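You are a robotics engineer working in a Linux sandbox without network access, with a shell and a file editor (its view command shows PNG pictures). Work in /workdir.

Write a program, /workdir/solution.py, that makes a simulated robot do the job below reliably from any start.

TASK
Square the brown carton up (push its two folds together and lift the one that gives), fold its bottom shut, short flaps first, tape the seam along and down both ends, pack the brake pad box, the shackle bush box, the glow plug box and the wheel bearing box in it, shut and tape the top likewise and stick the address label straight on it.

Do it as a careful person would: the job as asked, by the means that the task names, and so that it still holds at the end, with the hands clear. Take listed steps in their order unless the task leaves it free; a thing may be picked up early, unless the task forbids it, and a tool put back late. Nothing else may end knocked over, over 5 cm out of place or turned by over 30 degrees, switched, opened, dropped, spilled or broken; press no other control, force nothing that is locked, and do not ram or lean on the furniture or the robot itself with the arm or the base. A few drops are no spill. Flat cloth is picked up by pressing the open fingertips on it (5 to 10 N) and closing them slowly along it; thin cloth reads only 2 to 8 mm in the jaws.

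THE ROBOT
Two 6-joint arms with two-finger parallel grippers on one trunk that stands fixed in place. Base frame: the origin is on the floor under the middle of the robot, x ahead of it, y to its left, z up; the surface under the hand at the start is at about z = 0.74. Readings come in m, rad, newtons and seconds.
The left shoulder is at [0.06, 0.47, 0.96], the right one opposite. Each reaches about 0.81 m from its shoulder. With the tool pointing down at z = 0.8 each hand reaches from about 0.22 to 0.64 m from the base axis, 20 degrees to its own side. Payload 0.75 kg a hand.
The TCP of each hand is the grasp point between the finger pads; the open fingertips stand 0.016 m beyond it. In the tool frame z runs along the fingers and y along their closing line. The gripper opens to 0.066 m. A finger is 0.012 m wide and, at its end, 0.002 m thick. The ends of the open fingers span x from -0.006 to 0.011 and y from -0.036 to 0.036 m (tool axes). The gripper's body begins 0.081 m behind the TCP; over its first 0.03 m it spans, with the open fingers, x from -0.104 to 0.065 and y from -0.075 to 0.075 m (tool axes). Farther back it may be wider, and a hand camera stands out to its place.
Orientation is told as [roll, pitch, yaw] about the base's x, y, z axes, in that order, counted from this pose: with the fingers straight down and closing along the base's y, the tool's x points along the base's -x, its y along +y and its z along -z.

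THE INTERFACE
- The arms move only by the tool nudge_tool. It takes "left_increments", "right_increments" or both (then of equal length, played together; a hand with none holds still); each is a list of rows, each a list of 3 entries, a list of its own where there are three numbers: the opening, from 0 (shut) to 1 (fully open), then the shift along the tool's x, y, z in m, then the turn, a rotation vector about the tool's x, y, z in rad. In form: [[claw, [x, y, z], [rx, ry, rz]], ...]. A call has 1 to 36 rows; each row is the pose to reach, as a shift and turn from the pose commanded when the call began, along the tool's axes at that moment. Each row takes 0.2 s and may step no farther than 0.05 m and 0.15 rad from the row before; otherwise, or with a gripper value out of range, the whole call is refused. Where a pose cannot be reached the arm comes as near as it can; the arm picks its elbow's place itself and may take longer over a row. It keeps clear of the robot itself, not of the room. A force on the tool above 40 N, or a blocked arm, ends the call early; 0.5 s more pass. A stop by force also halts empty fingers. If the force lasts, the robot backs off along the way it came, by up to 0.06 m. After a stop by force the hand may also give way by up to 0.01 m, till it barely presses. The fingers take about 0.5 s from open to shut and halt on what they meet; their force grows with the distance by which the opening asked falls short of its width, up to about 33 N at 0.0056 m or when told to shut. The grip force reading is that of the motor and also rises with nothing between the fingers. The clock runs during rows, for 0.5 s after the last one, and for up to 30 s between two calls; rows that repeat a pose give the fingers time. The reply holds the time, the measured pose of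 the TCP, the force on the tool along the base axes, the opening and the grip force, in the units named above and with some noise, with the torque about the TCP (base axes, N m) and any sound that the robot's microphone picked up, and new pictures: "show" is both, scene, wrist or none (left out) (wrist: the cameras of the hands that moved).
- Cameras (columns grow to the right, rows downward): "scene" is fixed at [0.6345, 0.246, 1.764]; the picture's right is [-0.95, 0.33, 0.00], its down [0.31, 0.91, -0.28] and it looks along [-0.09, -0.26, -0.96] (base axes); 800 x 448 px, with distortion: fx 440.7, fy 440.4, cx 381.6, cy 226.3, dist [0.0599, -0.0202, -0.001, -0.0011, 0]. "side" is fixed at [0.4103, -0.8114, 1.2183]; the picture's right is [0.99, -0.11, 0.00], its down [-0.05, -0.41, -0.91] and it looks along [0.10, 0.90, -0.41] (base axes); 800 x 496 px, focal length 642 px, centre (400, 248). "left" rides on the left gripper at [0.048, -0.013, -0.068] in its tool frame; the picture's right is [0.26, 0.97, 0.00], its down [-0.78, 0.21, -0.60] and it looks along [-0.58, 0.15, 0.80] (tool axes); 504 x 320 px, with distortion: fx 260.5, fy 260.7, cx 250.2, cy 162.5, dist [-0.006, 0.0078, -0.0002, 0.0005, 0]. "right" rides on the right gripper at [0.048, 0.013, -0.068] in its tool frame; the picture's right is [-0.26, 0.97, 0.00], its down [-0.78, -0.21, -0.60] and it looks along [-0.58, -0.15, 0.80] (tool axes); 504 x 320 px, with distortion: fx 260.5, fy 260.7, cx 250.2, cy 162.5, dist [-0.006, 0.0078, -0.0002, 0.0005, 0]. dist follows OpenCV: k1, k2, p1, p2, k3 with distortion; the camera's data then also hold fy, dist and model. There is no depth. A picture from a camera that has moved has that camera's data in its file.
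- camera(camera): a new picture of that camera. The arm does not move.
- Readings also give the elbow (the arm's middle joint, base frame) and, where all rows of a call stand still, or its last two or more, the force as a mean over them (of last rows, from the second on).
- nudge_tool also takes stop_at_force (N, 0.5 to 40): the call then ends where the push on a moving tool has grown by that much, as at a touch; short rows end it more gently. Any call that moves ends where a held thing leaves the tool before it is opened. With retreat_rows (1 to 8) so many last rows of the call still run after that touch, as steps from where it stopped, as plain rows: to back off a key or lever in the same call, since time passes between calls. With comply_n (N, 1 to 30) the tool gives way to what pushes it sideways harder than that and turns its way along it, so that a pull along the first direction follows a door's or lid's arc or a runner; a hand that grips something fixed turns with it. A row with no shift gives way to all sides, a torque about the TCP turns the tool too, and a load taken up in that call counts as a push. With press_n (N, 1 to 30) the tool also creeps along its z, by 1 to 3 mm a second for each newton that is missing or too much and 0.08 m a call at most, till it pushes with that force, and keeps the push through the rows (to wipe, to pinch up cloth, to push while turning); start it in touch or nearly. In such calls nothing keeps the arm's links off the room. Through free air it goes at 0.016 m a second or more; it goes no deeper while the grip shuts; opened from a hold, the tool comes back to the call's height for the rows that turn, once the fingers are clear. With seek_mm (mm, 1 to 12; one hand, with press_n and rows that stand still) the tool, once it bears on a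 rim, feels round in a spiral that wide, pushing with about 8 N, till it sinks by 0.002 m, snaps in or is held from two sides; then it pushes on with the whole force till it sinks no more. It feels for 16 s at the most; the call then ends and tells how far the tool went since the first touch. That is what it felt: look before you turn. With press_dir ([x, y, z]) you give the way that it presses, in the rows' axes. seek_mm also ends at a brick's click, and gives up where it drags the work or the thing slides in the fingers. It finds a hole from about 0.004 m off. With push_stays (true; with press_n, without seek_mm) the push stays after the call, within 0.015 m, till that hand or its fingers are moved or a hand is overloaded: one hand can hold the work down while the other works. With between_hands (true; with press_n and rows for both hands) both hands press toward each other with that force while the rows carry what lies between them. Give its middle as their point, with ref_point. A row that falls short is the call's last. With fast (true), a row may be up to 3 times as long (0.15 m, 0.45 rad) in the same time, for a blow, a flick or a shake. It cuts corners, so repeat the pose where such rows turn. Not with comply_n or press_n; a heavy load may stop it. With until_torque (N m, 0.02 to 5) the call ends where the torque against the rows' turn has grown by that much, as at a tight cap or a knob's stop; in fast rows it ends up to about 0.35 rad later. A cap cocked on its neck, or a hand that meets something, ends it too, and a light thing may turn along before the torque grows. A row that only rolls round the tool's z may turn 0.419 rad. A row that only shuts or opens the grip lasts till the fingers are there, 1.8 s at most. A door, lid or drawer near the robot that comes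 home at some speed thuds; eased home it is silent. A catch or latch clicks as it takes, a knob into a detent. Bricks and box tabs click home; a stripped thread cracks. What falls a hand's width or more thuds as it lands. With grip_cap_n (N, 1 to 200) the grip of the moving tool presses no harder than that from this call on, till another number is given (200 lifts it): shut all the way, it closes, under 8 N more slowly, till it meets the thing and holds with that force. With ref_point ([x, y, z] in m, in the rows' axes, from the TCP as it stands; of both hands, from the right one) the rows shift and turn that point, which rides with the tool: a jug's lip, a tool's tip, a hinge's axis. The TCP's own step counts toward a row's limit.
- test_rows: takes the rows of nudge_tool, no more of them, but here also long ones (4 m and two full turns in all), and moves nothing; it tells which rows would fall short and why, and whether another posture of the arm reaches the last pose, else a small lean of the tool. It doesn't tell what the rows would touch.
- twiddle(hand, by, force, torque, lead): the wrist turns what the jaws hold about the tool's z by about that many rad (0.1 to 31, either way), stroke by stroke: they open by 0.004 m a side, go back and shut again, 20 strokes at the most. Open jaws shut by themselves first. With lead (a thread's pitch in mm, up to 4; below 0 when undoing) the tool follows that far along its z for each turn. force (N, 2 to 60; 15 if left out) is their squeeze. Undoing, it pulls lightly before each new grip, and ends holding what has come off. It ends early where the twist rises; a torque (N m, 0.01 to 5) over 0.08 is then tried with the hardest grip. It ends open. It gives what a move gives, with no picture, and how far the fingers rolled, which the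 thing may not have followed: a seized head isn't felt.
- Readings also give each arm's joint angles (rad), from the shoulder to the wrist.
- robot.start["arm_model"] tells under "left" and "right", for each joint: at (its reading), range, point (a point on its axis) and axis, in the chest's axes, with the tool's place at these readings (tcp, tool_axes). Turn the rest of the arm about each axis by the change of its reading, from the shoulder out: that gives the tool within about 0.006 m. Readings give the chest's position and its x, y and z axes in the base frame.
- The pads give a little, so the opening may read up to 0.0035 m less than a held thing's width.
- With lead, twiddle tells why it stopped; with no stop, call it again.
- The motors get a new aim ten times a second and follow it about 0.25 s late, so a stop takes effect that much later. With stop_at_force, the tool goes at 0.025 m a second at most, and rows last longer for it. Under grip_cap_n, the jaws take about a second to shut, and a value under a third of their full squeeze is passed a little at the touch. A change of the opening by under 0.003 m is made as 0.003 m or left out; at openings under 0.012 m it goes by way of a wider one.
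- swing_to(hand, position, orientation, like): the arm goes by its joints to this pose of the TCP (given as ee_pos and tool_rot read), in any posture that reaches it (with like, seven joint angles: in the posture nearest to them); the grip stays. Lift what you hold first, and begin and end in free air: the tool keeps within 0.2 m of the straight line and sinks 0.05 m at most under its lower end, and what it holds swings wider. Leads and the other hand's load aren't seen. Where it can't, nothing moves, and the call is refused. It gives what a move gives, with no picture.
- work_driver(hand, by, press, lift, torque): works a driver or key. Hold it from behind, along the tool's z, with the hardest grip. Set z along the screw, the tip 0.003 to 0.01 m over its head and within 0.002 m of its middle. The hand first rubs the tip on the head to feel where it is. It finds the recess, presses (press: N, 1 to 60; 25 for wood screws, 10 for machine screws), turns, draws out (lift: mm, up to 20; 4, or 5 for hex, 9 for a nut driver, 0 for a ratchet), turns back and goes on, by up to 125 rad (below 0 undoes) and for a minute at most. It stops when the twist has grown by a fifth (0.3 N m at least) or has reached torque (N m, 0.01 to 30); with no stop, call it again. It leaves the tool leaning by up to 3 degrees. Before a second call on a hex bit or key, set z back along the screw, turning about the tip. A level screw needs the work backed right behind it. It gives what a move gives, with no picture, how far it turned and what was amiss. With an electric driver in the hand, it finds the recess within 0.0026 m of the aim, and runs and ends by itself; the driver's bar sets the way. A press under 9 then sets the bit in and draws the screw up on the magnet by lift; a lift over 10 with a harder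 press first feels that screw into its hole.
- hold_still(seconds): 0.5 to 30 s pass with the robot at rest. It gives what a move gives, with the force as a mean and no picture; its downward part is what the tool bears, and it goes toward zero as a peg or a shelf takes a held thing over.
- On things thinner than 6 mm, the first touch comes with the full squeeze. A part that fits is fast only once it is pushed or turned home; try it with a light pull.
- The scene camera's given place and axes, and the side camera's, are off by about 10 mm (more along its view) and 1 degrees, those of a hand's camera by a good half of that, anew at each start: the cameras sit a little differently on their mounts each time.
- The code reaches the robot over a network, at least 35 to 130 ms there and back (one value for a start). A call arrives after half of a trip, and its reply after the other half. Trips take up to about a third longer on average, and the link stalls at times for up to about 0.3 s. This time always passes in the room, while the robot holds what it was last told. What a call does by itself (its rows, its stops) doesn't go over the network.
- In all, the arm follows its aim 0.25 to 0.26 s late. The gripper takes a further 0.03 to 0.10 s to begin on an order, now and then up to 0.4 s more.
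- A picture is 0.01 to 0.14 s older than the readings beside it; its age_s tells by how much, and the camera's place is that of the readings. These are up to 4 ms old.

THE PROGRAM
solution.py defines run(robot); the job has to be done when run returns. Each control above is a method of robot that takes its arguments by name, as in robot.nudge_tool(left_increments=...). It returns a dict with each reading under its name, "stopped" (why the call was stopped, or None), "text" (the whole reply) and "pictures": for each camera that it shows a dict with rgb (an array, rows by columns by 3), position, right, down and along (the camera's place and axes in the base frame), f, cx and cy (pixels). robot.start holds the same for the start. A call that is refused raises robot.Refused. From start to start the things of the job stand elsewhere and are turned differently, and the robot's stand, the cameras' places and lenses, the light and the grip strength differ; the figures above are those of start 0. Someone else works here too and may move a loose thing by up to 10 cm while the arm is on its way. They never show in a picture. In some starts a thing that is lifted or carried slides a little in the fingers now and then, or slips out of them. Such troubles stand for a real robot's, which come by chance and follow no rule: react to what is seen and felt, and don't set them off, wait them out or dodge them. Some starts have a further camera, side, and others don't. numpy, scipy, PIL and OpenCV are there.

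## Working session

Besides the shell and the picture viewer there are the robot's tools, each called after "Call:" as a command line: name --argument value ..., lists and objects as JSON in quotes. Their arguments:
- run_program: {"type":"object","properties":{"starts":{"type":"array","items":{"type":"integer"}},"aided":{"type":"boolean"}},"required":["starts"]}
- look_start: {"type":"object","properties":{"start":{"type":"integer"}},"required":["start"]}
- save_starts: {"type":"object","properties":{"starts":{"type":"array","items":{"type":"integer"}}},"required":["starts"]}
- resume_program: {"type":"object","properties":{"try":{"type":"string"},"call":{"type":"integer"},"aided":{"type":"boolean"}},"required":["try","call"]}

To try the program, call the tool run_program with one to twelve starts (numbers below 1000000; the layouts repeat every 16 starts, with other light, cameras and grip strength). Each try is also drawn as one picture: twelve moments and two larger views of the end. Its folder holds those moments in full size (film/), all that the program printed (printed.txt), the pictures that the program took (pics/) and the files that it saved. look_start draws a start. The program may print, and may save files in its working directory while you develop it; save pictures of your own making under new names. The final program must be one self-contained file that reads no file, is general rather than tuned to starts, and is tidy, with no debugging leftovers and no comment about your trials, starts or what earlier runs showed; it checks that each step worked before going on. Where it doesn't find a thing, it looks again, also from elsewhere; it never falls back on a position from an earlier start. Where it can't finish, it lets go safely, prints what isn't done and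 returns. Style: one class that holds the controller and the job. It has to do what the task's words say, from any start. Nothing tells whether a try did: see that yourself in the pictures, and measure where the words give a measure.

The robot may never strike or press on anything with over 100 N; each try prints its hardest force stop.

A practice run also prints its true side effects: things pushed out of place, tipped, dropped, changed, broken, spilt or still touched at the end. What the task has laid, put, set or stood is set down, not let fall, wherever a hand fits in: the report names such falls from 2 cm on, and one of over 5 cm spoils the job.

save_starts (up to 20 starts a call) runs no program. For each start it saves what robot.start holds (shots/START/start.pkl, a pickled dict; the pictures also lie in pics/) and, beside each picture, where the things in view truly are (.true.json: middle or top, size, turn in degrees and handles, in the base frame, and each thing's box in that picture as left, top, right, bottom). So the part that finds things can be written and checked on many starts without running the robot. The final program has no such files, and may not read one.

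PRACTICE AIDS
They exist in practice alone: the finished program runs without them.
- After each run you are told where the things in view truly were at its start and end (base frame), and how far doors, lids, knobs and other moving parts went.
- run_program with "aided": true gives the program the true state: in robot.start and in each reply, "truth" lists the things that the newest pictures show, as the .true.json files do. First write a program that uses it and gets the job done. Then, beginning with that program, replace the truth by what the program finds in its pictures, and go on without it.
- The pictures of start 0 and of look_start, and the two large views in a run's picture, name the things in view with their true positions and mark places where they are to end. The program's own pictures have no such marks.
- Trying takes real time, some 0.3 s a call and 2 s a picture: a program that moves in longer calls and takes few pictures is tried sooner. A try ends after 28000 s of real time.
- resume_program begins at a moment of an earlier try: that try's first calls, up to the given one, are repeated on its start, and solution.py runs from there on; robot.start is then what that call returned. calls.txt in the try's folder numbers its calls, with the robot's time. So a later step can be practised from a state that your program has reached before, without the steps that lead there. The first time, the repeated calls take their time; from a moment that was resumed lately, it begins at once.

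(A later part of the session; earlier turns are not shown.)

```bash
cd /workdir; cat src/00_head.py src/10_math.py src/15_shapes.py
```

```text
"""Squares a flat carton up, tapes its bottom, packs four boxes in it, tapes its top and labels it."""
from contextlib import suppress
from functools import partial
from itertools import islice, product
from types import SimpleNamespace

import cv2
import numpy as np
from scipy.sparse import coo_matrix
from scipy.sparse.csgraph import connected_components
from scipy.spatial.transform import Rotation

X, Y, Z = np.eye(3)
ZERO = np.zeros(3)
rad = np.radians

# ---- The robot
HANDS = ("left", "right")
CAMERAS = ("left", "right", "scene", "side")
SIDE = {"left": 1, "right": -1}
DOWN = np.diag([-1.0, 1.0, -1.0])
LINK_TO_TOOL = np.array([[0.0, 0, 1], [0, 1, 0], [-1, 0, 0]])
SHOULDER = {h: np.array([0.06, 0.47 * SIDE[h], 0.96]) for h in HANDS}
JOINT_SIGN = {"left": np.array([-1.0, 1, 1, -1, 1, -1]), "right": np.ones(6)}
JOINT_LOW = np.array([-3.054, -1.815, 0.035, -3.054, -1.833, -3.054])
JOINT_HIGH = np.array([3.054, 1.222, 3.107, 3.054, 2.199, 3.054])
UPPER_ARM, FOREARM, HAND_LENGTH = np.array([0.06, 0, 0.3]), 0.3, 0.1997
OPENING = 0.066
TIP = np.array([0.00475, 0, 0.016])  # middle of the fingers' ends, tool axes
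NAIL = np.array([0.0095, 0, 0.016])  # their edge on the camera's side
EYE, GAZE = np.array([0.048, 0, -0.068]), np.array([-0.5, 0, 0.866])  # a hand's camera, and where it sees best
# How the soft joints yield: to the links' weight, to their own friction, and to a load.
LINK_WEIGHT = 9.81 * np.array([0.9, 0.6, 0.9])
SAG = np.array([0, 2.1, 2.3, 15, 8, 0]) * 1e-3
FRICTION = np.array([4.3, 2.5, 9.0, 4, 3.3, 7]) * 1e-3
LOAD_FRICTION = np.array([0, 1.2, 0.1, 0, 0, 0]) * 1e-3
STIFFNESS = np.array([75.0, 250, 220, 50, 110, 15])
SHOULDER_TORQUE = 9.0  # about the upright axis; with more the arm counts as blocked
# Joint poses that show the table from many sides while they exercise every joint.
SURVEY = {
    "left": [[0.3, 0.6, 1.0, 0.4, 1.9, -1.9], [-0.1, -0.2, 1.7, 0.5, 1.1, -1.9], [0.4, 0.4, 1.2, 0.0, 1.6, -0.8],
             [1.0, 0.0, 2.0, -0.6, 0.8, -0.8], [1.4, -0.4, 2.1, -0.7, 1.5, -0.7], [-0.6, -0.3, 2.3, 0.8, 1.8, 0.5],
             [0.4, 0.2, 1.9, 1.1, 1.0, 0.4], [0.7, 0.4, 0.9, 0.0, 1.5, 1.0], [0.5, 0.5, 1.2, 0.3, 1.7, 1.2],
             [0.4, 0.0, 1.7, 0.9, 0.9, 1.4]],
    "right": [[0.8, -0.1, 2.0, 0.9, 0.5, 1.9], [0.5, 0.4, 1.3, 0.6, 0.9, 1.9], [1.0, -0.1, 1.8, 0.0, 1.2, 1.0],
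              [1.3, -0.2, 1.9, -0.4, 1.1, 1.0], [0.9, 0.5, 1.2, -0.8, 1.3, 0.7], [0.5, 0.7, 0.7, 0.6, 1.9, -0.2],
              [-0.4, -0.4, 2.3, 1.0, 1.5, 0.4], [0.6, 0.4, 1.1, -0.2, 1.5, -1.6], [0.4, -0.7, 2.3, 0.0, 0.5, -1.1],
              [0.2, -0.1, 1.7, 0.0, 1.6, 0.2]],
}
# Expected errors of a camera: six joint offsets, the shift of the arm's foot, the shift and the turn of the mount.
WRIST_PRIOR = [0.02, 0.01, 0.01, 0.04, 0.04, 0.04] + [0.006, 0.006, 0.003] + [0.006] * 6
FIXED_PRIOR = [1.0] * 6 + [0.012] * 3 + [1.0] * 3 + [0.02] * 3
TOOL_PRIOR, JOINT_NOISE = 0.003, 0.001  # of the tool's place, and of a joint's reading

# ---- The things
TABLE = 0.74
LONG, SHORT, HEIGHT, FLAP = 0.223, 0.153, 0.101, 0.075  # the carton, between the middles of its walls
FLOOR, RIM, UPTURNED = 0.748, 0.845, 0.9165  # heights in the upright carton, and of the rim of the upturned one
BOXES = {"brake pad box": (0.1, 0.052, 0.038), "shackle bush box": (0.08, 0.044, 0.04),
         "glow plug box": (0.1, 0.036, 0.024), "wheel bearing box": (0.056, 0.056, 0.022)}
BOX_COLOURS = dict(zip(BOXES, ("red", "green", "yellow", "blue")))
# A colour meets all of its rows: a * log(red / green) + b * log(blue / green) + c * log(green) > d.
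COLOURS = {"red": [(1, 0, 0, 0.55), (1, 1, 0, 0.3)], "green": [(-1, 0, 0, 0.17), (0, -1, 0, 0.17)],
           "yellow": [(-1, 0, 0, -0.25), (1, 0, 0, -0.1), (-1, -1, 0, 0.38)], "blue": [(-1, 1, 0, 0.4), (0, 1, 0, 0.2)],
           "orange": [(1, 0, 0, 0.17), (0, -1, 0, 0.6), (0, 0, 1, 4)], "white": [(0, 1, 0, -0.17), (0, 0, 1, 5.1)],
           "dark": [(0, 0, -1, -4.5), (0, 1, 0, -0.15), (-1, 0, 0, -0.15)]}
ROLL, ROLLER = np.array([0.126, 0.026, 0]), np.array([0.235, -0.033, 0])  # of the tape gun, from its handle's middle
PLATE = np.array([[0.232, -0.038], [0.175, -0.027], [0.054, -0.014], [0.054, 0.041], [0.16, 0.042], [0.24, -0.031]])
SEAT = np.array([-0.012, -0.029, rad(51), 0])  # how the gun sits in the hand, give or take
LABEL, FEEDER = (0.114, 0.076), (0.118, 0.12, 0.075)
# The boxes go in a heap in the middle, clear of the short flaps' swing: how far along, and how high over the floor.
SLOTS = {"brake pad box": (-0.027, 0), "shackle bush box": (0.031, 0),
         "glow plug box": (0.002, 0.04), "wheel bearing box": (0.002, 0.064)}
SPOT, SKEW = np.array([0.385, -0.135, TABLE]), rad(-15)  # where and how turned both hands reach all of the carton


# ---- Geometry

def unit(v):
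    return np.asarray(v, float) / np.linalg.norm(v)


def spin(vector):
    return Rotation.from_rotvec(vector).as_matrix()


def rotvec(R):
    return Rotation.from_matrix(R).as_rotvec()


def rot_x(a):
    return np.array([[1, 0, 0], [0, np.cos(a), -np.sin(a)], [0, np.sin(a), np.cos(a)]])


def rot_y(a):
    return np.array([[np.cos(a), 0, np.sin(a)], [0, 1, 0], [-np.sin(a), 0, np.cos(a)]])


def rot_z(a):
    return np.array([[np.cos(a), -np.sin(a), 0], [np.sin(a), np.cos(a), 0], [0, 0, 1]])


def wrap(angle, period=np.pi):
    return (angle + period / 2) % period - period / 2


def at_height(point, z):
    return np.array([point[0], point[1], z])


def slant(direction, degrees):
    """The upright tipped toward a level direction."""
    return Z * np.cos(rad(degrees)) + np.asarray(direction) * np.sin(rad(degrees))


def tool(back, camera):
    """Tool axes from the way back along the fingers and the side that the hand's camera is on."""
    z = -unit(back)
    x = unit(camera - z * (camera @ z))
    return np.column_stack([x, np.cross(z, x), z])


def goal(point, R, grip=None, force=ZERO, by=ZERO):
    """A waypoint that brings the tool's point `by` to `point`, pushing with `force`."""
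    return SimpleNamespace(p=np.asarray(point, float) - R @ by, R=R, grip=grip, force=np.asarray(force, float))


def watching(point, out, lean, distance):
    """A waypoint from which a hand's camera, standing off toward `out`, looks at a point."""
    return goal(point, tool(slant(out, lean), out), 1.0, by=EYE + distance * GAZE)


def shifted(w, shift, grip=None, force=ZERO):
    return goal(w.p + shift, w.R, w.grip if grip is None else grip, force)


def blend(a, b, t):
    return goal(a.p + (b.p - a.p) * t, spin(rotvec(b.R @ a.R.T) * t) @ a.R, b.grip, a.force + (b.force - a.force) * t)


def steps(a, b, step, turn):
    """How many rows it takes from waypoint a to waypoint b."""
    spans = (np.linalg.norm(b.p - a.p) / step, np.linalg.norm(rotvec(b.R @ a.R.T)) / turn,
             np.linalg.norm(b.force - a.force) / 4)
    return max(1, int(np.ceil(max(spans) - 1e-6)))


# ---- The arms' kinematics

def chain(hand, q):
    """Elbow, wrist, TCP and tool axes at these joint angles."""
    a = q * JOINT_SIGN[hand]
    R = rot_z(a[0]) @ rot_y(a[1])
    elbow = SHOULDER[hand] + R @ UPPER_ARM
    R = R @ rot_y(a[2] - np.pi / 2)
    wrist = elbow + FOREARM * R[:, 0]
    R = R @ rot_x(a[3]) @ rot_y(a[4]) @ rot_x(a[5]) @ LINK_TO_TOOL
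    return elbow, wrist, wrist + HAND_LENGTH * R[:, 2], R


def forward(hand, q):
    return chain(hand, q)[2:]


def postures(hand, p, R):
    """The joint angles that give this pose, for both bends of the wrist; none if it is too far."""
    w = p - HAND_LENGTH * R[:, 2] - SHOULDER[hand]
    reach, upper, crank = np.linalg.norm(w), np.linalg.norm(UPPER_ARM), np.arctan2(UPPER_ARM[0], UPPER_ARM[2])
    if not 0.05 < reach < upper + FOREARM - 1e-4:
        return []
    a0 = np.arctan2(w[1], w[0])
    a1 = np.arccos(w[2] / reach) - np.arccos((upper ** 2 + reach ** 2 - FOREARM ** 2) / (2 * upper * reach)) - crank
    a2 = np.pi - np.arccos((upper ** 2 + FOREARM ** 2 - reach ** 2) / (2 * upper * FOREARM)) + crank
    M = (rot_z(a0) @ rot_y(a1 + a2 - np.pi / 2)).T @ R @ LINK_TO_TOOL.T
    return [JOINT_SIGN[hand] * [a0, a1, a2, np.arctan2(s * M[1, 0], -s * M[2, 0]),
                                s * np.arccos(np.clip(M[0, 0], -1, 1)), np.arctan2(s * M[0, 1], s * M[0, 2])]
            for s in (1, -1)]


def nearest_posture(hand, p, R, near):
    return min(postures(hand, p, R), key=lambda q: np.abs(q - near).sum(), default=None)


def ease(q):
    """How far a posture is from the joints' limits and from a stretched elbow (rad)."""
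    return min((q - JOINT_LOW).min(), (JOINT_HIGH - q).min(), q[2] - 0.4)


def best_posture(hand, way, offsets):
    """The posture to begin a way in, and the least ease that it leaves along the way."""
    dense = [blend(a, b, t) for a, b in zip(way, way[1:]) for t in np.linspace(0, 1, steps(a, b, 0.03, 0.12) + 1)[1:]]
    best = None, -9
    for first in postures(hand, way[0].p, way[0].R):
        q, least = first, min(ease(first - offsets), 0.3 + 0.01 * np.sign(first[4]))
        for w in dense:
            last, q = q, nearest_posture(hand, w.p, w.R, q)
            if q is None:
                return None, -9
            least = min(least, ease(q - offsets), 0.9 - np.abs(q - last).max())
        if least > best[1]:
            best = first, least
    return best


def within_reach(hand, w, by=TIP, margin=0.1):
    """The waypoint, leaning about the tool's point `by` toward the shoulder as far as the reach demands."""
    point = w.p + w.R @ by
    axis = unit(np.cross(-w.R[:, 2], SHOULDER[hand] - point))
    for angle in rad(np.arange(0, 46, 2)):
        leaning = goal(point, spin(angle * axis) @ w.R, w.grip, w.force, by)
        if max(map(ease, postures(hand, leaning.p, leaning.R)), default=0) > margin:
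            return leaning
    return w


def yielding(hand, q, direction, force, moment):
    """How far the command has to lead the joints for them to stand at q, having come from `direction`."""
    def state(angles):
        elbow, wrist, p, R = chain(hand, angles)
        return LINK_WEIGHT @ [elbow[2], wrist[2], wrist[2] + 0.07 * R[2, 2]], p, R

    energy, p, R = state(q)
    weight, load = np.zeros(6), np.zeros(6)
    for j in range(6):
        e, pj, Rj = state(q + 1e-5 * np.eye(6)[j])
        D = Rj @ R.T
        weight[j] = (e - energy) / 1e-5
        load[j] = (force @ (pj - p) + moment @ [D[2, 1], D[0, 2], D[1, 0]]) / 1e-5
    return SAG * weight + direction * (FRICTION + LOAD_FRICTION * np.abs(weight)) + load / STIFFNESS


# ---- Shapes

def block(centre, axes, size):
    return SimpleNamespace(centre=np.asarray(centre, float), axes=axes, size=np.asarray(size, float))


def grid(*spans):
    """Points that fill a box, each span given as (from, to, count)."""
    return np.stack(np.meshgrid(*[np.linspace(*span) for span in spans]), -1).reshape(-1, 3)


def hand_points(width):
    """Points on the fingers and the body of a hand whose jaws stand `width` apart, in tool axes."""
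    fingers = [[x, side * y, TIP[2] - depth]
               for side in (1, -1) for depth in (0, 0.007, 0.014, 0.022, 0.03, 0.04, 0.05, 0.065, 0.08)
               for x in (-0.4 * depth, 0, NAIL[0] + 0.12 * depth) for y in (width / 2, width / 2 + 0.002 + 0.42 * depth)]
    return np.vstack([fingers, grid((-0.027, 0.027, 3), (-0.078, 0.078, 9), (-0.102, -0.078, 2)),
                      grid((0.04, 0.066, 2), (-0.022, 0.022, 3), (-0.095, -0.068, 2)),
                      grid((-0.122, -0.04, 5), (-0.022, 0.022, 3), (-0.14, -0.088, 4)),
                      grid((-0.035, 0.035, 3), (-0.035, 0.035, 3), (-0.23, -0.12, 7))])


def clearance(points, blocks):
    """The least distance of points from blocks; below zero where they are inside."""
    least = 1.0
    for b in blocks:
        out = np.abs((points - b.centre) @ b.axes) - b.size / 2
        least = min(least, (np.linalg.norm(np.maximum(out, 0), axis=1) + np.minimum(out.max(1), 0)).min())
    return least


def hand_clearance(way, blocks):
    """How far a hand keeps from blocks along a way, with the openings that the way gives."""
    poses = [blend(a, b, t) for a, b in zip(way, way[1:]) for t in np.linspace(0, 1, steps(a, b, 0.02, 0.2) + 1)]
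    return clearance(np.vstack([w.p + hand_points(OPENING * w.grip) @ w.R.T for w in poses]), blocks)


def footprint(centre, yaw, length, width):
    """Points low over the table that fill an oblong."""
    points = grid((-length / 2, length / 2, 15), (-width / 2, width / 2, 15), (0.01, 0.01, 1))
    return at_height(centre, TABLE) + points @ rot_z(yaw).T


def gun_blocks(gun):
    axes, foot = rot_z(gun.yaw), at_height(gun.centre, TABLE)
    return [block(foot + axes @ middle, axes @ rot_z(rad(turn)), size) for middle, turn, size in (
        ([0.004, 0, 0], 0, [0.128, 0.024, 0.09]), ([0.16, -0.025, 0], 0, [0.18, 0.045, 0.12]),
        *[([0.126, 0.026, 0], turn, [0.106, 0.044, 0.12]) for turn in (0, 45, 90, 135)])]


def open_carton_blocks(carton):
    """The room that the upright carton takes with its long flaps spread."""
    axes = rot_z(carton.yaw)
    flaps = [block(at_height(carton.centre, RIM) + side * SHORT / 2 * axes[:, 1] + FLAP / 2 * slant(side * axes[:, 1], 60),
                   axes @ rot_x(-side * rad(60)), [LONG, 0.02, FLAP]) for side in (1, -1)]
    return flaps + [block(at_height(carton.centre, TABLE + 0.09), axes, [LONG + 0.006, SHORT + 0.006, 0.18])]
```

```bash
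cd /workdir; cat src/20_calib.py src/30_vision.py
```

```text
# ---- Calibration from pictures

def tool_pose(hand, q, errors):
    """Where a tool truly is at these readings of its joints."""
    p, R = forward(hand, q + errors[:6])
    return p + errors[6:9], R


def camera_pose(view, errors):
    """Where a camera truly was, given the errors of its arm and of its mount."""
    if view.name not in HANDS:
        return view.position + errors[6:9], spin(errors[12:]) @ view.axes
    p, R = tool_pose(view.name, view.joints, errors)
    return p + R @ (view.mount[0] + errors[9:12]), R @ spin(errors[12:]) @ view.mount[1]


def sensitivity(pose, errors):
    """How a pose shifts and turns with each of the errors."""
    p, R = pose(errors)
    return np.array([np.r_[on - p, rotvec(axes @ R.T)] for on, axes in map(pose, errors + 1e-5 * np.eye(15))]).T / 1e-5


def rays(points, axes):
    d = np.c_[points, np.ones(len(points))] @ np.swapaxes(axes, -1, -2)
    return d / np.linalg.norm(d, axis=1, keepdims=True)


def features(view, mask):
    grey = cv2.createCLAHE(2, (4, 4)).apply(cv2.cvtColor(view.rgb, cv2.COLOR_RGB2GRAY))
    keys, words = cv2.SIFT_create(1500, 4, 0.02, enable_precise_upscale=True).detectAndCompute(grey, mask)
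    if len(keys) < 2:
        return np.zeros((2, 2)), np.zeros((2, 128), np.float32)
    points = (np.array([k.pt for k in keys]) - view.K[:2, 2]) / np.diag(view.K)[:2]
    return points, np.sqrt(words / np.maximum(words.sum(1, keepdims=True), 1))


def match(one, other, seen, known):
    """Index pairs of the features that two views share."""
    likeness = seen[1] @ known[1].T
    a, b = np.arange(len(likeness)), likeness.argmax(1)
    best, good = likeness[a, b], likeness.argmax(0)[b] == a
    likeness[a, b] = 0
    good &= 1 - best < 0.64 * (1 - likeness.max(1))
    skew = np.cross(rays(seen[0], one.axes), rays(known[0][b], other.axes)) @ unit(one.position - other.position)
    pairs = np.c_[a, b][good & (np.abs(skew) < 0.2)]
    if len(pairs) >= 12:
        _, kept = cv2.findEssentialMat(seen[0][pairs[:, 0]], known[0][pairs[:, 1]], np.eye(3), cv2.RANSAC, 0.999, 0.005)
        if kept is not None and kept.sum() >= 12:
            return pairs[kept[:, 0] > 0]
    return pairs[:0]


def tracks(views, masks):
    """Sightings (view, landmark, image point) of the landmarks that three or more views share."""
    found = [features(v, masks.get(v.name)) for v in views]
    first = np.cumsum([0] + [len(f[0]) for f in found])
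    links = np.vstack([match(views[i], views[j], found[i], found[j]) + first[[i, j]]
                       for i in range(len(views)) for j in range(i)])
    graph = coo_matrix((np.ones(len(links)), links.T), shape=(first[-1], first[-1]))
    mark = connected_components(graph, directed=False)[1]
    view = np.repeat(np.arange(len(views)), np.diff(first))
    count = np.bincount(mark)
    keep = ((count >= 3) & (count == np.bincount(np.unique(np.c_[mark, view], axis=0)[:, 0])))[mark]
    return view[keep], np.unique(mark[keep], return_inverse=True)[1], np.vstack([f[0] for f in found])[keep]


def adjust(views, view, mark, seen):
    """Bundle adjustment: the errors of every camera, and what is left of each sighting's miss (px)."""
    def per_mark(values):
        total = np.zeros((mark.max() + 1,) + values.shape[1:])
        np.add.at(total, mark, values)
        return total

    prior = np.diag(np.array(2 * WRIST_PRIOR + 2 * FIXED_PRIOR + 6 * len(views) * [JOINT_NOISE]) ** -2)
    for k, hand in enumerate(HANDS):
        q = next(v.joints for v in views if v.name == hand)
        J = sensitivity(partial(tool_pose, hand, q), np.zeros(15))[:3] / TOOL_PRIOR
        prior[15 * k:15 * k + 15, 15 * k:15 * k + 15] += J.T @ J
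    unknown = np.zeros(len(prior))
    share = np.array([np.eye(15, len(prior), 15 * CAMERAS.index(v.name)) + np.eye(15, 6) @ np.eye(6, len(prior), 60 + 6 * i)
                      for i, v in enumerate(views)])
    focal = np.array([v.K[0, 0] for v in views])[view]
    ray = np.vstack([rays(seen[view == i], v.axes) for i, v in enumerate(views)])
    across = np.eye(3) - ray[:, :, None] * ray[:, None]
    origin = np.array([v.position for v in views])[view, :, None]
    marks = np.linalg.solve(per_mark(across) + 1e-6 * np.eye(3), per_mark(across @ origin))[..., 0]
    for slack in np.repeat([30, 15, 8, 4, 2, 1, 1, 1], 3):
        P, R = map(np.array, zip(*map(camera_pose, views, share @ unknown)))
        effect = np.array([sensitivity(partial(camera_pose, v), e) for v, e in zip(views, share @ unknown)]) @ share
        offset = marks[mark] - P[view]
        local = np.einsum("nji,nj->ni", R[view], offset)
        depth = np.maximum(local[:, 2:], 0.05)
        miss = (local[:, :2] / depth - seen) * focal[:, None]
        size = np.linalg.norm(miss, axis=1)
        weight = 2 * (local[:, 2] > 0.05) / np.hypot(1, size / slack)
        slope = np.concatenate([np.tile(np.eye(2), (len(view), 1, 1)), -(local[:, :2] / depth)[..., None]], 2)
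        by_mark = slope @ R[view].transpose(0, 2, 1) * (weight * focal / depth[:, 0])[:, None, None]
        by_error = np.concatenate([-by_mark, np.cross(by_mark, offset[:, None])], 2) @ effect[view]
        miss, back = (miss * weight[:, None])[..., None], by_mark.transpose(0, 2, 1)
        height = marks[:, 2:, None] - TABLE  # landmarks near the table's top are drawn onto it
        level = (slack == 1) * (np.abs(height) < 0.006) / (0.003 ** 2 + 2 * height ** 2) * np.outer(Z, Z)
        inverse = np.linalg.inv(per_mark(back @ by_mark) + level + 100 * np.eye(3))
        mixed, pull = per_mark(back @ by_error), per_mark(back @ miss) + level[..., 2:] * height
        J, W = by_error.reshape(-1, len(prior)), mixed.reshape(-1, len(prior))
        change = np.linalg.solve(J.T @ J + prior - W.T @ (inverse @ mixed).reshape(W.shape),
                                 W.T @ (inverse @ pull).ravel() - J.T @ miss.ravel() - prior @ unknown)
        unknown += change
        marks -= (inverse @ (pull + (mixed @ change)[..., None]))[..., 0]
    return dict(zip(CAMERAS, unknown[:60].reshape(4, 15))), size


# ---- Fitting models to pictures
# A model turns rows of parameters into faces (each a corner and its two sides) and into coloured points.

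def colour_map(rgb, colour):
    """How well each pixel has one of the colours that are named, from 0 to 1."""
    red, green, blue = cv2.split(np.log(cv2.GaussianBlur(rgb, (0, 0), 0.7) + np.float32(12)))
    u, v = red - green, blue - green
    return np.clip(0.5 + 5 * np.max([np.min([a * u + b * v + c * green - least for a, b, c, least in COLOURS[name]], 0)
                                     for name in colour.split()], 0), 0, 1)


def edge_map(rgb):
    """How clearly an edge runs through each pixel, for eight directions."""
    logs = cv2.GaussianBlur(np.log(rgb + np.float32(20)), (0, 0), 1)
    dx, dy = cv2.Sobel(logs, -1, 1, 0), cv2.Sobel(logs, -1, 0, 1)
    tensor = cv2.GaussianBlur(np.dstack([(a * b).sum(2) for a, b in ((dx, dx), (dx, dy), (dy, dy))]), (0, 0), 0.8)
    turns = np.arange(8) * np.pi / 4
    sharp = np.maximum(tensor @ np.float32([-1 - 2 * np.cos(turns), -4 * np.sin(turns), -1 + 2 * np.cos(turns)]), 0)
    return sharp / (sharp + 0.2)


def unveiled(rgb):
    """The pixels that do not show the black robot, which reaches in from the picture's border."""
    smooth = cv2.blur(rgb, (3, 3))
    black = cv2.morphologyEx(np.uint8((smooth.max(2) < 52) & (np.ptp(smooth, 2) < 16)), cv2.MORPH_OPEN, np.ones((7, 7)))
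    regions = cv2.connectedComponents(np.pad(black, 1, constant_values=1))[1]
    return 1 - cv2.dilate(np.float32(regions == regions[0, 0])[1:-1, 1:-1], np.ones((7, 7)))


def project(view, points):
    local = (points - view.pose[0]) @ view.pose[1]
    return local[..., :2] / np.maximum(local[..., 2:], 1e-3) * np.diag(view.K)[:2] + view.K[:2, 2]


def sample(picture, pixels, *layer):
    """The picture's values at pixel places; zero outside it."""
    column, row = np.moveaxis(np.rint(pixels).astype(int), -1, 0)
    inside = (row >= 0) & (row < picture.shape[0]) & (column >= 0) & (column < picture.shape[1])
    return picture[(row * inside, column * inside) + layer] * inside


def hidden(eye, points, faces):
    """Which points, given for each row of faces, lie behind a face."""
    frames = faces[:, :, [1, 2, 0]] - [ZERO, ZERO, eye]
    s, t, depth = np.moveaxis((points - eye)[:, None] @ np.linalg.inv(frames), -1, 0)
    return ((depth > 1.004) & (np.minimum(s, t) > 0.01) & (np.maximum(s, t) < depth - 0.01)).any(1)


def agreement(view, maps, faces, points):
    """For the edges and for each colour: how well the maps bear the model out, as far as it is in sight."""
    def share(values, pixels, among=True):
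        return values.mean(1) / np.maximum((sample(maps["free"], pixels) * among).mean(1), 0.4 * np.mean(among))

    shares = {}
    for colour in points:
        pixels = project(view, points[colour])
        shares[colour] = sample(maps[colour], pixels).mean(1) if colour == "dark" else share(sample(maps[colour], pixels), pixels)
    if faces is not None:
        corner, a, b = np.moveaxis(faces, 2, 0)
        starts, sides = np.hstack([corner, corner, corner + a, corner + b]), np.hstack([a, b, b, a])
        along = (starts[:, :, None] + np.linspace(0.08, 0.92, 7)[:, None] * sides[:, :, None]).reshape(len(faces), -1, 3)
        pixels, shown = project(view, along), ~hidden(view.pose[0], along, faces)
        run = pixels[:, 1::7] - pixels[:, ::7]
        direction = np.rint(np.arctan2(run[..., 1], run[..., 0]) * 8 / np.pi).astype(int) % 8
        shares["edges"] = share(sample(maps["edges"], pixels, np.repeat(direction, 7, 1)) * shown, pixels, shown if len(faces) == 1 else True)
    return shares


def feature_maps(view, colours, scale, outline):
    """What a view is matched by; the edges are the picture's own, or those round the colour `outline`."""
    maps, picture = {"free": unveiled(view.rgb)}, view.rgb
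    for colour in colours:
        maps[colour] = colour_map(view.rgb, colour.removeprefix("no "))
        if colour == outline:
            maps[colour] = cv2.morphologyEx(maps[colour], cv2.MORPH_CLOSE, np.ones((int(0.003 * scale + 1) * 2 + 1,) * 2))
            picture = 100 * cv2.merge([maps[colour]] * 3) + 80
        maps[colour] *= (-1 if colour.startswith("no ") else 1) * (1 if colour == "dark" else maps["free"])
    return {**maps, "edges": edge_map(picture) * maps["free"][..., None]}


def fit(views, model, start, spread, crowd=1200, outline=None):
    """The parameters within start ± spread that suit the views best, found by evolution from coarse to fine.
    Their quality, from 0 to 1, is how well the two best views bear out the edges, or else the first colour."""
    def soften(sharp, blur, scale):
        soft = {name: cv2.GaussianBlur(picture, (0, 0), blur * scale) for name, picture in sharp.items()}
        soft["edges"] -= cv2.blur(sharp["edges"], (int(3 * blur * scale + 6) * 2 + 1,) * 2)
        return {**soft, "edges": soft["edges"] * (2 + 400 * blur)}

    def score(rows):
        shape = model(rows)
        return sum(sum(agreement(view, soft, *shape).values()) for view, soft in zip(views, blurred))

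    start, spread, random = np.array(start, float), np.array(spread, float), np.random.default_rng(0)
    faces, points = model(start[None])
    lead = "edges" if faces is not None else next(iter(points))
    middle = (faces[:, :, 0] if faces is not None else points[lead]).mean((0, 1))
    scales = [view.K[0, 0] / np.linalg.norm(middle - view.pose[0]) for view in views]
    maps = [feature_maps(view, points, scale, outline) for view, scale in zip(views, scales)]
    rows = np.vstack([start, start + spread * random.uniform(-1, 1, (crowd, len(start)))])
    for blur in (0.008, 0.003, 0.001):
        blurred = [soften(sharp, blur, scale) for sharp, scale in zip(maps, scales)]
        for _ in range(7):
            best = rows[np.argsort(-np.concatenate([score(part) for part in np.array_split(rows, 1 + len(rows) // 300)]))[:12]]
            parents, mates = best[random.integers(12, size=(2, 120))]
            rows = np.where(random.random(parents.shape) < 0.25, mates, parents)
            size = spread * np.exp(random.uniform(-5, -0.7, (120, 1))) * (random.random(rows.shape) < 2.5 / len(start))
            rows = np.vstack([best, np.clip(rows + size * random.normal(size=rows.shape), start - spread, start + spread)])
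    each = [agreement(view, {**sharp, "edges": cv2.dilate(sharp["edges"], None)}, *model(best[:1])) for view, sharp in zip(views, maps)]
    shares = {name: np.sort([share[name][0] for share in each])[-2:].mean() for name in each[0]}
    return SimpleNamespace(model=model, row=best[0], shares=shares, quality=shares[lead])


def heading(yaw):
    return np.stack([np.cos(yaw), np.sin(yaw), 0 * yaw], -1)


def placed(rows, points, z=TABLE):
    """Points of a thing whose x, y and yaw head each row."""
    along = heading(rows[:, 2])
    return np.c_[rows[:, :2], np.full(len(rows), z)][:, None] + points @ np.stack([along, np.cross(Z, along), 0 * along + Z], 1)


def sleeve(middle, a, b, c):
    """The four faces that run along c from round the parallelogram a, b."""
    middle, a, b, c = np.broadcast_arrays(middle, a, b, c)
    corner = middle - (a + b) / 2
    return np.stack([np.stack([corner + shift, side, c], 1) for shift, side in ((0, a), (a, b), (a + b, -a), (b, -b))], 1)


def table_edge(rows):
    """Rows: x of the table's near edge."""
    corners = rows[:, :, None] * X + np.outer([-0.55, -0.1], Y) + TABLE * Z
    return np.stack(np.broadcast_arrays(corners, 0.45 * Y, 0.002 * X), 2), {}


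def lying_carton(rows):
    """Rows: x, y and yaw of the long wall that lies on the table, and the angle of the short walls to it."""
    along, shear = heading(rows[:, 2]), rows[:, 3:]
    across, length = np.cross(Z, along), HEIGHT + 2 * FLAP
    up = (SHORT - 0.003 * np.cos(shear)) * (Z * np.sin(shear) - across * np.cos(shear))
    middle = np.c_[rows[:, :2], np.full(len(rows), TABLE + 0.003)] + up / 2 - length / 2 * along
    return sleeve(middle, (LONG - 0.003 * np.cos(shear)) * across, up, length * along), {}


def standing_carton(rows, rim):
    """Rows: x, y, yaw, the angle between the walls, and how far the right, far, left and near flaps are folded in."""
    walls = sleeve(np.c_[rows[:, :2], np.full(len(rows), TABLE)], LONG * heading(rows[:, 2]),
                   SHORT * heading(rows[:, 2] + rows[:, 3]), (rim - TABLE) * Z)
    corner, side, up = np.moveaxis(walls, 2, 0)
    along, angles = side / np.linalg.norm(side, axis=2, keepdims=True), rows[:, 4:, None]
    hinge = corner + up + 0.003 * along - np.outer([0, 0.005, 0, 0.005], Z)
    flaps = np.stack([hinge, side - 0.006 * along, FLAP * (Z * np.cos(angles) + np.cross(Z, along) * np.sin(angles))], 2)
    return np.hstack([walls, flaps]), {}


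def colour_patch(rows, size, colour):
    """Rows: x and y of a box, whichever way it is turned."""
    centre = np.c_[rows, np.full(len(rows), TABLE + 0.7 * size[2])][:, None]
    return None, {colour: centre + disc(ZERO, (0.01, 0.022), [0], 8), "no " + colour: centre + disc(ZERO, [0.08], [0])}


def lying_box(rows, size, colour):
    """Rows: x, y, yaw and the height of the box's underside."""
    along = heading(rows[:, 2])
    end = np.c_[rows[:, :2], rows[:, 3] + size[2] / 2] - size[0] / 2 * along
    points = placed(rows, grid((-0.45, 0.45, 7), (-0.43, 0.43, 5), (0.1, 0.92, 3)) * size, 0) + rows[:, None, 3:] * Z
    return sleeve(end, size[1] * np.cross(Z, along), size[2] * Z, size[0] * along), {colour: points, colour + " white": points}


def box_found(found):
    """The block that a fit of lying_box stands for."""
    size = found.model.keywords["size"]
    return SimpleNamespace(**vars(found), **vars(block(at_height(found.row, found.row[3] + size[2] / 2), rot_z(found.row[2]), size)))


def disc(centre, radii, heights, count=14):
    return np.array([[centre[0] + r * np.cos(a), centre[1] + r * np.sin(a), z]
                     for r in radii for z in heights for a in np.arange(count) * 2 * np.pi / count + 100 * (r + z)])


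def lying_gun(rows):
    """Rows: x, y and yaw of the handle's middle."""
    points = {"red": np.vstack([grid((-0.057, 0.064, 8), (-0.01, 0.01, 2), (-0.014, 0.014, 2)), disc(ROLL, (0.02, 0.033), [0.024])]),
              "orange": disc(ROLL, (0.041, 0.051), [0.024]), "dark": disc(ROLLER, (0.004, 0.008), [0.025], 4)}
    return None, {colour: placed(rows, points[colour], TABLE + 0.029) for colour in points}


def gun_in_hand(rows):
    """The handle's middle and the gun's axes, in tool axes. Rows: x and z of that middle,
    the gun's turn about the jaws' closing line, and its sway toward one jaw."""
    axes = Rotation.from_euler("YXZ", np.c_[-rows[:, 2], np.full(len(rows), np.pi), rows[:, 3]]).as_matrix()
    return rows[:, :1] * X + rows[:, 1:2] * Z, axes


def held_gun(rows, p, R):
    """The gun as it looks from its side plate's side, in a tool that stands at p, R."""
    middle, axes = gun_in_hand(rows)
    middle, turned = (p + middle @ R.T)[:, None], (R @ axes).transpose(0, 2, 1)
    corners = middle + np.c_[PLATE, np.full(len(PLATE), -0.029)] @ turned
    faces = np.stack(np.broadcast_arrays(corners[:, :-1], np.diff(corners, axis=1), 0.002 * turned[:, 2:]), 2)
    return faces, {"red": middle + grid((-0.055, 0.04, 8), (-0.009, 0.009, 2), (-0.014, -0.005, 2)) @ turned,
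                   "dark": middle + (ROLLER + [[0.009, 0, -0.022], [0.004, -0.008, -0.022], [0.008, 0.005, -0.022]]) @ turned}


def stuck_label(rows, z=RIM + 0.002):
    """Rows: x, y and yaw of the label."""
    corner, along, across = np.moveaxis(placed(rows, np.array([[-1, -1, 0], [1, -1, 0], [-1, 1, 0]]) * (*LABEL, 0) / 2, z), 1, 0)
    white = grid((-0.47, 0.47, 9), (-0.46, 0.46, 7), (0, 0, 1)) * (*LABEL, 0)
    return np.stack([corner, along - corner, across - corner], 1)[:, None], {"white": placed(rows, white, z)}


def lying_label(rows):
    """The same on its feeder."""
    faces, points = stuck_label(rows, TABLE + FEEDER[2])
    dark = np.vstack([grid((-0.028, 0.08, 8), (-0.05, 0.05, 2), (0, 0, 1)), grid((0.065, 0.08, 2), (-0.04, 0.04, 4), (0, 0, 1))])
    return faces, {**points, "dark": placed(rows, dark, TABLE + FEEDER[2])}


def tape_contrast(views, spots, normal, across):
    """For each view, how much more orange spots are than the card beside them; masked where it does not show them."""
    contrasts = []
    for view in views:
        pixels = project(view, spots + np.array([-0.058, -0.006, 0.006, 0.058])[:, None, None] * across)
        logs = np.log(cv2.blur(view.rgb, (3, 3)) + 12.0)
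        tint = sample(logs[..., 0] - logs[..., 2], pixels)
        shown = sample(unveiled(view.rgb), pixels).all(0) & (unit(view.pose[0] - spots.mean(0)) @ normal > 0.15)
        contrasts.append(np.where(shown, tint[1:3].min(0) - tint[::3].mean(0), np.nan))
    return np.ma.masked_invalid(contrasts)
```

```bash
cd /workdir; cat src/40_control.py src/50_find.py
```

```text
class CartonJob:
    """The controller of both arms and the job that they do. A step that fails raises RuntimeError."""

    def __init__(self, robot):
        self.robot = robot
        self.reply = robot.start
        self.cameras = [name for name in CAMERAS if name in robot.start["pictures"]]
        self.errors = {name: np.zeros(15) for name in CAMERAS}
        self.posture = {h: self.joints(h) for h in HANDS}
        self.aim = {h: goal(*self.pose(h), grip=1.0) for h in HANDS}
        self.command = dict(self.aim)
        self.direction = {h: np.zeros(6) for h in HANDS}
        self.load = {h: None for h in HANDS}
        self.adrift = set()  # hands whose commanded pose is known only roughly
        self.views = {}  # the pictures taken since the last move
        self.spot = self.edge = self.label = self.gun_rest = self.gun = self.carton = self.carried = None
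        self.boxes, self.attempt = {}, 0

    # ---- Readings

    def call(self, name, **arguments):
        reply = getattr(self.robot, name)(**arguments)
        self.reply = {**self.reply, **reply}
        if name != "camera":
            self.views = {}
        return reply

    def read_pose(self, hand):
        turn = Rotation.from_euler("xyz", self.reply[hand + "_tool_rot"]).as_matrix()
        return np.array(self.reply[hand + "_ee_pos"]), turn @ DOWN

    def joints(self, hand):
        """The joint angles as they are read."""
        coarse = np.delete(self.reply[hand + "_joint angles"], 2)
        fine = nearest_posture(hand, *self.read_pose(hand), coarse)
        return fine if fine is not None and np.abs(fine - coarse).max() < 0.01 else coarse

    def pose(self, hand):
        """Where the tool truly is."""
        return tool_pose(hand, self.joints(hand), self.errors[hand])

    def standing(self, hand, q, grip):
        """The waypoint at which the tool is when the arm truly stands at q."""
        return shifted(goal(*forward(hand, q), grip), self.errors[hand][6:9])

    def where(self, hand, point=TIP):
        p, R = self.pose(hand)
        return p + R @ point

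    def opening(self, hand):
        return self.reply[hand + "_opening"]

    def holds(self, hand, width):
        return -0.008 < self.opening(hand) - width < 0.006

    # ---- Motion

    def lead(self, hand, q, force, grip):
        """The pose to command so that the arm truly stands at q and pushes with `force`."""
        self.direction[hand] = np.clip(self.direction[hand] + (q - self.posture[hand]) / 0.003, -1, 1)
        self.posture[hand] = q
        moment, load = ZERO, self.load[hand]
        if load:
            R = forward(hand, q)[1]
            moment = np.cross(R @ load.point, force) + np.cross(R @ load.middle, load.weight * Z)
            force = force + load.weight * Z
        lead = yielding(hand, q, self.direction[hand], force, moment)
        return goal(*forward(hand, q - self.errors[hand][:6] + lead), grip)

    def swing(self, hand, q):
        """Goes to a posture by the joints, which also makes the commanded pose known again."""
        grip = self.aim[hand].grip
        command = self.lead(hand, q, ZERO, grip)
        self.call("swing_to", hand=hand, position=command.p.tolist(), like=np.insert(q, 2, 0).tolist(),
                  orientation=Rotation.from_matrix(command.R @ DOWN).as_euler("xyz").tolist())
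        self.command[hand], self.aim[hand] = command, self.standing(hand, q, grip)
        self.adrift.discard(hand)

    def recover(self, hand, known):
        """Takes up the place where a stop has left the arm; `known` if that is the commanded pose now."""
        q = self.joints(hand) + self.errors[hand][:6]
        grip = self.command[hand].grip
        self.posture[hand], self.direction[hand] = q, np.zeros(6)
        self.aim[hand], self.command[hand] = goal(*self.pose(hand), grip), goal(*self.read_pose(hand), grip)
        self.adrift.add(hand)
        if not known:
            with suppress(self.robot.Refused):
                self.swing(hand, q)

    def play(self, commands, hold, **options):
        """Sends commanded poses, the same number for each hand, in as few calls as may be."""
        rows, last = [], {h: self.command[h] for h in commands}
        for poses in zip(*commands.values()):
            target = dict(zip(commands, poses))
            count = max(steps(last[h], target[h], 0.049, 0.148) for h in target)
            rows += [{h: blend(last[h], target[h], (i + 1) / count) for h in target} for i in range(count)]
            last = target
        rows += [last] * hold
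        while rows:
            count = 1
            while count < min(36, len(rows)) and all(
                    np.linalg.norm(rotvec(self.command[h].R.T @ w.R)) < 2.9 for h, w in rows[count].items()):
                count += 1
            for h in commands:
                base = self.command[h]
                options[h + "_increments"] = [[float(row[h].grip), (base.R.T @ (row[h].p - base.p)).tolist(),
                                               rotvec(base.R.T @ row[h].R).tolist()] for row in rows[:count]]
            reply = self.call("nudge_tool", **options)
            self.command.update(rows[count - 1])
            if reply["stopped"] or "out of reach" in reply["text"]:
                for h in HANDS if reply["stopped"] else commands:
                    self.recover(h, "measured one" in reply["text"])
                raise RuntimeError("a move ended early: " + str(reply["stopped"] or "out of reach"))
            rows = rows[count:]

    def move(self, ways, step=0.03, turn=0.12, hold=0, **options):
        """Moves hands in step along straight lines through their waypoints."""
        aim, posture, path = dict(self.aim), dict(self.posture), {h: [] for h in ways}
        for points in zip(*ways.values()):
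            count = max(steps(aim[h], w, step, turn) for h, w in zip(ways, points))
            for h, w in zip(ways, points):
                w = shifted(w, ZERO, aim[h].grip if w.grip is None else w.grip, w.force)
                for i in range(count):
                    on = blend(aim[h], w, (i + 1) / count)
                    posture[h] = nearest_posture(h, on.p - self.errors[h][6:9], on.R, posture[h])
                    if posture[h] is None:
                        raise RuntimeError(f"the {h} hand cannot reach {on.p.round(2)}")
                    path[h].append((posture[h], on.force, on.grip))
                aim[h] = w
        self.aim = aim
        self.play({h: [self.lead(h, *row) for row in path[h]] for h in ways}, hold, **options)

    def go(self, hand, *way, **options):
        self.move({hand: way}, **options)

    def grip(self, hand, opening, hold=3, **options):
        self.go(hand, shifted(self.aim[hand], ZERO, opening, self.aim[hand].force), hold=hold, **options)

    def travel(self, postures_wanted, grips=None, hold=0):
        """Moves hands through free air, straight in their joints."""
        for h, q in postures_wanted.items():
            if h in self.adrift:
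                with suppress(self.robot.Refused):
                    self.swing(h, self.posture[h])
            if q[4] * self.posture[h][4] < 0:
                self.swing(h, q)
        start = dict(self.posture)
        count = 1 + int(max(np.abs(q - start[h]).max() for h, q in postures_wanted.items()) / 0.1)
        commands = {}
        for h, q in postures_wanted.items():
            self.aim[h] = self.standing(h, q, (grips or {}).get(h, self.aim[h].grip))
            commands[h] = [self.lead(h, on, ZERO, self.aim[h].grip) for on in np.linspace(start[h], q, count + 1)[1:]]
        self.play(commands, hold)

    def plan(self, hand, way):
        return best_posture(hand, [shifted(w, -self.errors[hand][6:9]) for w in way], self.errors[hand][:6])

    def easiest(self, hand, ways):
        """The first of the ways that a hand can go with ease, else the best."""
        return max(ways, key=lambda way: min(self.plan(hand, way)[1], 0.06))

    def begin(self, ways, thing=None, hold=0):
        """Travels to the first waypoints, in postures that serve for the whole ways, and sees that the thing is still there."""
        firsts = {h: self.plan(h, way) for h, way in ways.items()}
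        for h, (_, least) in firsts.items():
            if least < 0:
                raise RuntimeError(f"the {h} hand cannot go the way from {ways[h][0].p.round(2)}")
        self.travel({h: q for h, (q, _) in firsts.items()}, {h: way[0].grip for h, way in ways.items()}, hold)
        if thing:
            self.confirm(thing, *ways)

    def park(self, *hands):
        """Takes hands up beside the work, where their cameras look at it."""
        rest = {h: watching(SPOT + [-0.01, 0, 0.11], SIDE[h] * Y, 16, 0.47) for h in hands or HANDS}
        self.travel({h: postures(h, w.p, w.R)[0] for h, w in rest.items()}, {h: 1.0 for h in rest}, hold=1)

    # ---- Pictures

    def view(self, name, picture):
        U, _, V = np.linalg.svd(np.column_stack([picture["right"], picture["down"], picture["along"]]))
        K = np.array([[picture["f"], 0, picture["cx"]], [0, picture.get("fy", picture["f"]), picture["cy"]], [0, 0, 1]])
        maps = cv2.initUndistortRectifyMap(K, np.array(picture.get("dist", np.zeros(5))), None, K, picture["rgb"].shape[1::-1], cv2.CV_32F)
        rgb = cv2.remap(picture["rgb"], *maps, cv2.INTER_CUBIC, borderMode=cv2.BORDER_REPLICATE)
        view = SimpleNamespace(name=name, rgb=rgb, K=K, position=np.array(picture["position"]), axes=U @ V)
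        if name in HANDS:
            p, R = self.read_pose(name)
            view.joints, view.mount = self.joints(name), (R.T @ (view.position - p), R.T @ view.axes)
        view.pose = camera_pose(view, self.errors[name])
        return view

    def look(self, *names):
        names = [name for name in names or CAMERAS if name in self.cameras]
        for name in names:
            if name not in self.views:
                self.views[name] = self.view(name, self.call("camera", camera=name)["pictures"][name])
        return [self.views[name] for name in names]

    def calibrate(self):
        """Looks round the table and works the errors of the joints and cameras out from the pictures."""
        views = [self.view(name, picture) for name, picture in self.robot.start["pictures"].items()]
        for h in HANDS:
            self.swing(h, self.posture[h])
        for left, right in zip(SURVEY["left"], SURVEY["right"]):
            self.travel({"left": np.array(left), "right": np.array(right)}, hold=1)
            views += self.look(*HANDS)
        self.park()
        views += self.look(*HANDS)
        masks = {}
        for h in HANDS:
            fingers = np.percentile([v.rgb.max(2) for v in views if v.name == h], 75, axis=0) < 60
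            masks[h] = cv2.erode((~fingers).astype(np.uint8), np.ones((9, 9)))
        self.errors, misses = adjust(views, *tracks(views, masks))
        if np.median(misses) > 1:
            raise RuntimeError("the pictures do not agree with each other")
        for v in views:
            v.pose = camera_pose(v, self.errors[v.name])
        for h in HANDS:
            self.posture[h] = self.joints(h) + self.errors[h][:6]
            self.aim[h] = self.standing(h, self.posture[h], 1.0)
        return views


    # ---- Finding things

    def look_round(self, point, turn):
        """Pictures of a point from another side, by the hands that are free and reach there."""
        ways = {h: [within_reach(h, watching(at_height(point, max(point[2], 0.81)), SIDE[h] * rot_z(rad(turn)) @ Y, 10, 0.42))]
                for h in HANDS if not self.load[h]}
        ways = {h: way for h, way in ways.items() if self.plan(h, way)[1] > 0.03}
        if not ways:
            return []
        self.begin(ways, hold=1)
        views = self.look(*ways, "scene")
        self.park(*ways)
        return views

    def seek(self, name, searches, point, sure=0.7, views=None):
        """Tries the searches till one is sure of its find; failing that, with pictures from other sides as well."""
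        views = views or self.look()
        for turn in (35, -25, 70, None):
            for search in searches:
                found = search(views)
                if found.quality > sure:
                    return found
            views = views + (self.look_round(point, turn) if turn else [])
        raise RuntimeError(f"the {name} is not to be seen")

    def confirm(self, thing, *hands):
        """Makes sure that a thing has not been moved while the hands were on their way."""
        views, free = self.look(*hands, "scene"), np.zeros(len(thing.row))
        free[:3] = 0.11, 0.11, 0.5
        here = fit(views, thing.model, thing.row, free / 20, 100)
        if here.quality < 0.65 and fit(views, thing.model, thing.row, free, 2500).quality > here.quality + 0.15:
            raise RuntimeError("the thing has been moved")

    def find_lying(self):
        """The carton on its side: flat, square or anything between."""
        carton = self.seek("carton", [partial(fit, model=lying_carton, start=[0.42, -0.12, 0, rad(shear)], crowd=4000,
                                              spread=[0.16, 0.22, 0.7, rad(play)]) for shear, play in ((2, 0), (90, 28), (32, 30))], SPOT)
        carton.yaw, carton.shear = carton.row[2:]
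        carton.centre = at_height(carton.row, TABLE) - 0.075 * np.cos(carton.shear) * rot_z(carton.yaw) @ Y
        return carton

    def find_carton(self, rim, place, yaw):
        """The standing carton, expected at a place, with the angles of its long and of its short flaps."""
        def search(wider):
            return partial(fit, model=partial(standing_carton, rim=rim), start=np.r_[place[:2], yaw, rad([90, 15, 50, 15, 50])],
                           spread=np.r_[wider * np.array([0.04, 0.04, 0.2]), 0.14, rad([80, 65, 80, 65])], crowd=1500 * wider)

        carton = self.carton = self.seek("carton", [search(1), search(3)], at_height(place, rim), 0.66)
        carton.centre, carton.yaw, carton.rim = at_height(carton.row, TABLE), carton.row[2], rim
        carton.long_flaps, carton.short_flaps = np.degrees(carton.row[4::2]), np.degrees(carton.row[5::2])
        return carton

    def see_carton(self):
        return self.find_carton(self.carton.rim, self.carton.centre, self.carton.yaw)

    def find_box(self, name, views=None):
        """A box on the table, on whichever face it lies."""
        def search(views, size):
            rough = fit(views, partial(colour_patch, size=size, colour=BOX_COLOURS[name]), [0.49, 0.08], [0.29, 0.36], 1500)
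            return fit(views, partial(lying_box, size=size, colour=BOX_COLOURS[name]), [*rough.row, 0, TABLE], [0.04, 0.04, 1.7, 0], 600)

        sizes = np.array(BOXES[name])[[[0, 1, 2], [0, 2, 1], [1, 2, 0]]]
        return box_found(self.seek(name, [partial(search, size=size) for size in sizes], np.array([0.45, 0.1, TABLE]), 0.72, views))

    def find_gun(self):
        area = np.array([0.47, -0.45, 0.76])
        self.begin({"right": [watching(area, -Y, 0, 0.42)]}, hold=1)
        gun = self.seek("tape gun", [partial(fit, model=lying_gun, start=[0.38, -0.45, 0], spread=[0.15, 0.22, turn], crowd=crowd)
                                     for turn, crowd in ((0.5, 3000), (1.6, 9000))], area, 0.75)
        gun.centre, gun.yaw = at_height(gun.row, TABLE), gun.row[2]
        return gun

    def find_label(self, views=None):
        label = self.seek("label", [partial(fit, model=lying_label, start=[0.4, 0.24, 0], spread=[0.19, 0.22, 0.8], crowd=4000)],
                          np.array([0.4, 0.24, TABLE]), 0.75, views)
        label.centre, label.yaw = at_height(label.row, TABLE + FEEDER[2]), label.row[2]
        return label

    def is_taped(self):
        """Whether tape runs all along the seam and down both ends, as far as any camera can see them."""
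        carton = self.see_carton()
        (e, n, _), top = rot_z(carton.yaw).T, at_height(carton.centre, carton.rim + 0.002)
        views = self.look() + self.look_round(top, 25)
        stretches = [(top + np.outer(np.linspace(-0.1, 0.1, 11), e), Z)] + [
            (top + (LONG / 2 + 0.002) * out - np.outer([0.012, 0.024], Z), out) for out in (e, -e)]
        return all((tape_contrast(views, *stretch, n).mean(0) > 0.22).filled(True).all() for stretch in stretches)

    def is_upright(self):
        """The shut, upturned carton has the same outline as the upright one, but shows its tape."""
        carton = self.find_carton(RIM, self.spot, 0)
        e, n, _ = rot_z(carton.yaw).T
        seam = at_height(carton.centre, UPTURNED) + np.outer(np.linspace(-0.08, 0.08, 5), e)
        if tape_contrast(self.look(), seam, Z, n).mean(1).min() > 0.3:
            carton.rim = UPTURNED
        return carton.rim == RIM

    def is_packed(self, name):
        carton = self.see_carton()
        along, height = SLOTS[name]
        start = [*(carton.centre + along * rot_z(carton.yaw) @ X)[:2], carton.yaw + np.pi / 2, FLOOR + height]
        found = fit(self.look(), partial(lying_box, size=np.array(BOXES[name]), colour=BOX_COLOURS[name]), start, [0.06, 0.04, 1.6, 0.01])
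        return found.shares[BOX_COLOURS[name]] > 0.25

    def is_labelled(self):
        carton = self.see_carton()
        found = fit(self.look(), stuck_label, [*carton.centre[:2], carton.yaw], [0.06, 0.06, 0.6])
        return found.shares["white"] > 0.5 and abs(found.row[2] - carton.yaw) < rad(10)

    def survey(self):
        """Calibrates, finds everything that the job needs and chooses where to work."""
        views = self.calibrate()
        self.edge = fit(views, table_edge, [0.26], [0.08], 100).row[0]
        views = [view for view in views if view.name in ("left", "scene")]
        self.label = self.find_label(views)
        self.boxes = {name: self.find_box(name, views) for name in BOXES}
        self.gun_rest = self.find_gun()
        self.choose_spot()

    def choose_spot(self):
        ahead = np.clip(self.edge + 0.103 - SPOT[0], 0, 0.01)
        self.spot = self.roomiest([SPOT + [ahead, 0.6 * ahead - aside, 0] for aside in (0, 0.01, 0.02)], lambda place: np.vstack(
            [footprint(place, yaw, LONG, SHORT) for yaw in (np.pi / 2, np.pi / 4, SKEW)]))

    def surroundings(self, but=None):
        """What stands near the work, as blocks."""
        axes = rot_z(self.label.yaw)
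        feeder = block(at_height(self.label.centre, TABLE) + 0.014 * axes[:, 0], axes, [0.142, 0.12, 0.152])
        platform = block([0, 0, 0.79], np.eye(3), [0.36, 1.2, 0.08])
        return [box for name, box in self.boxes.items() if name != but] + gun_blocks(self.gun_rest) + [feeder, platform]

    def roomiest(self, places, points):
        """The first place where `points(place)` keep well clear of the surroundings, else the best one."""
        blocks = self.surroundings()
        return max(places, key=lambda place: min(clearance(points(place), blocks), 0.02))
```

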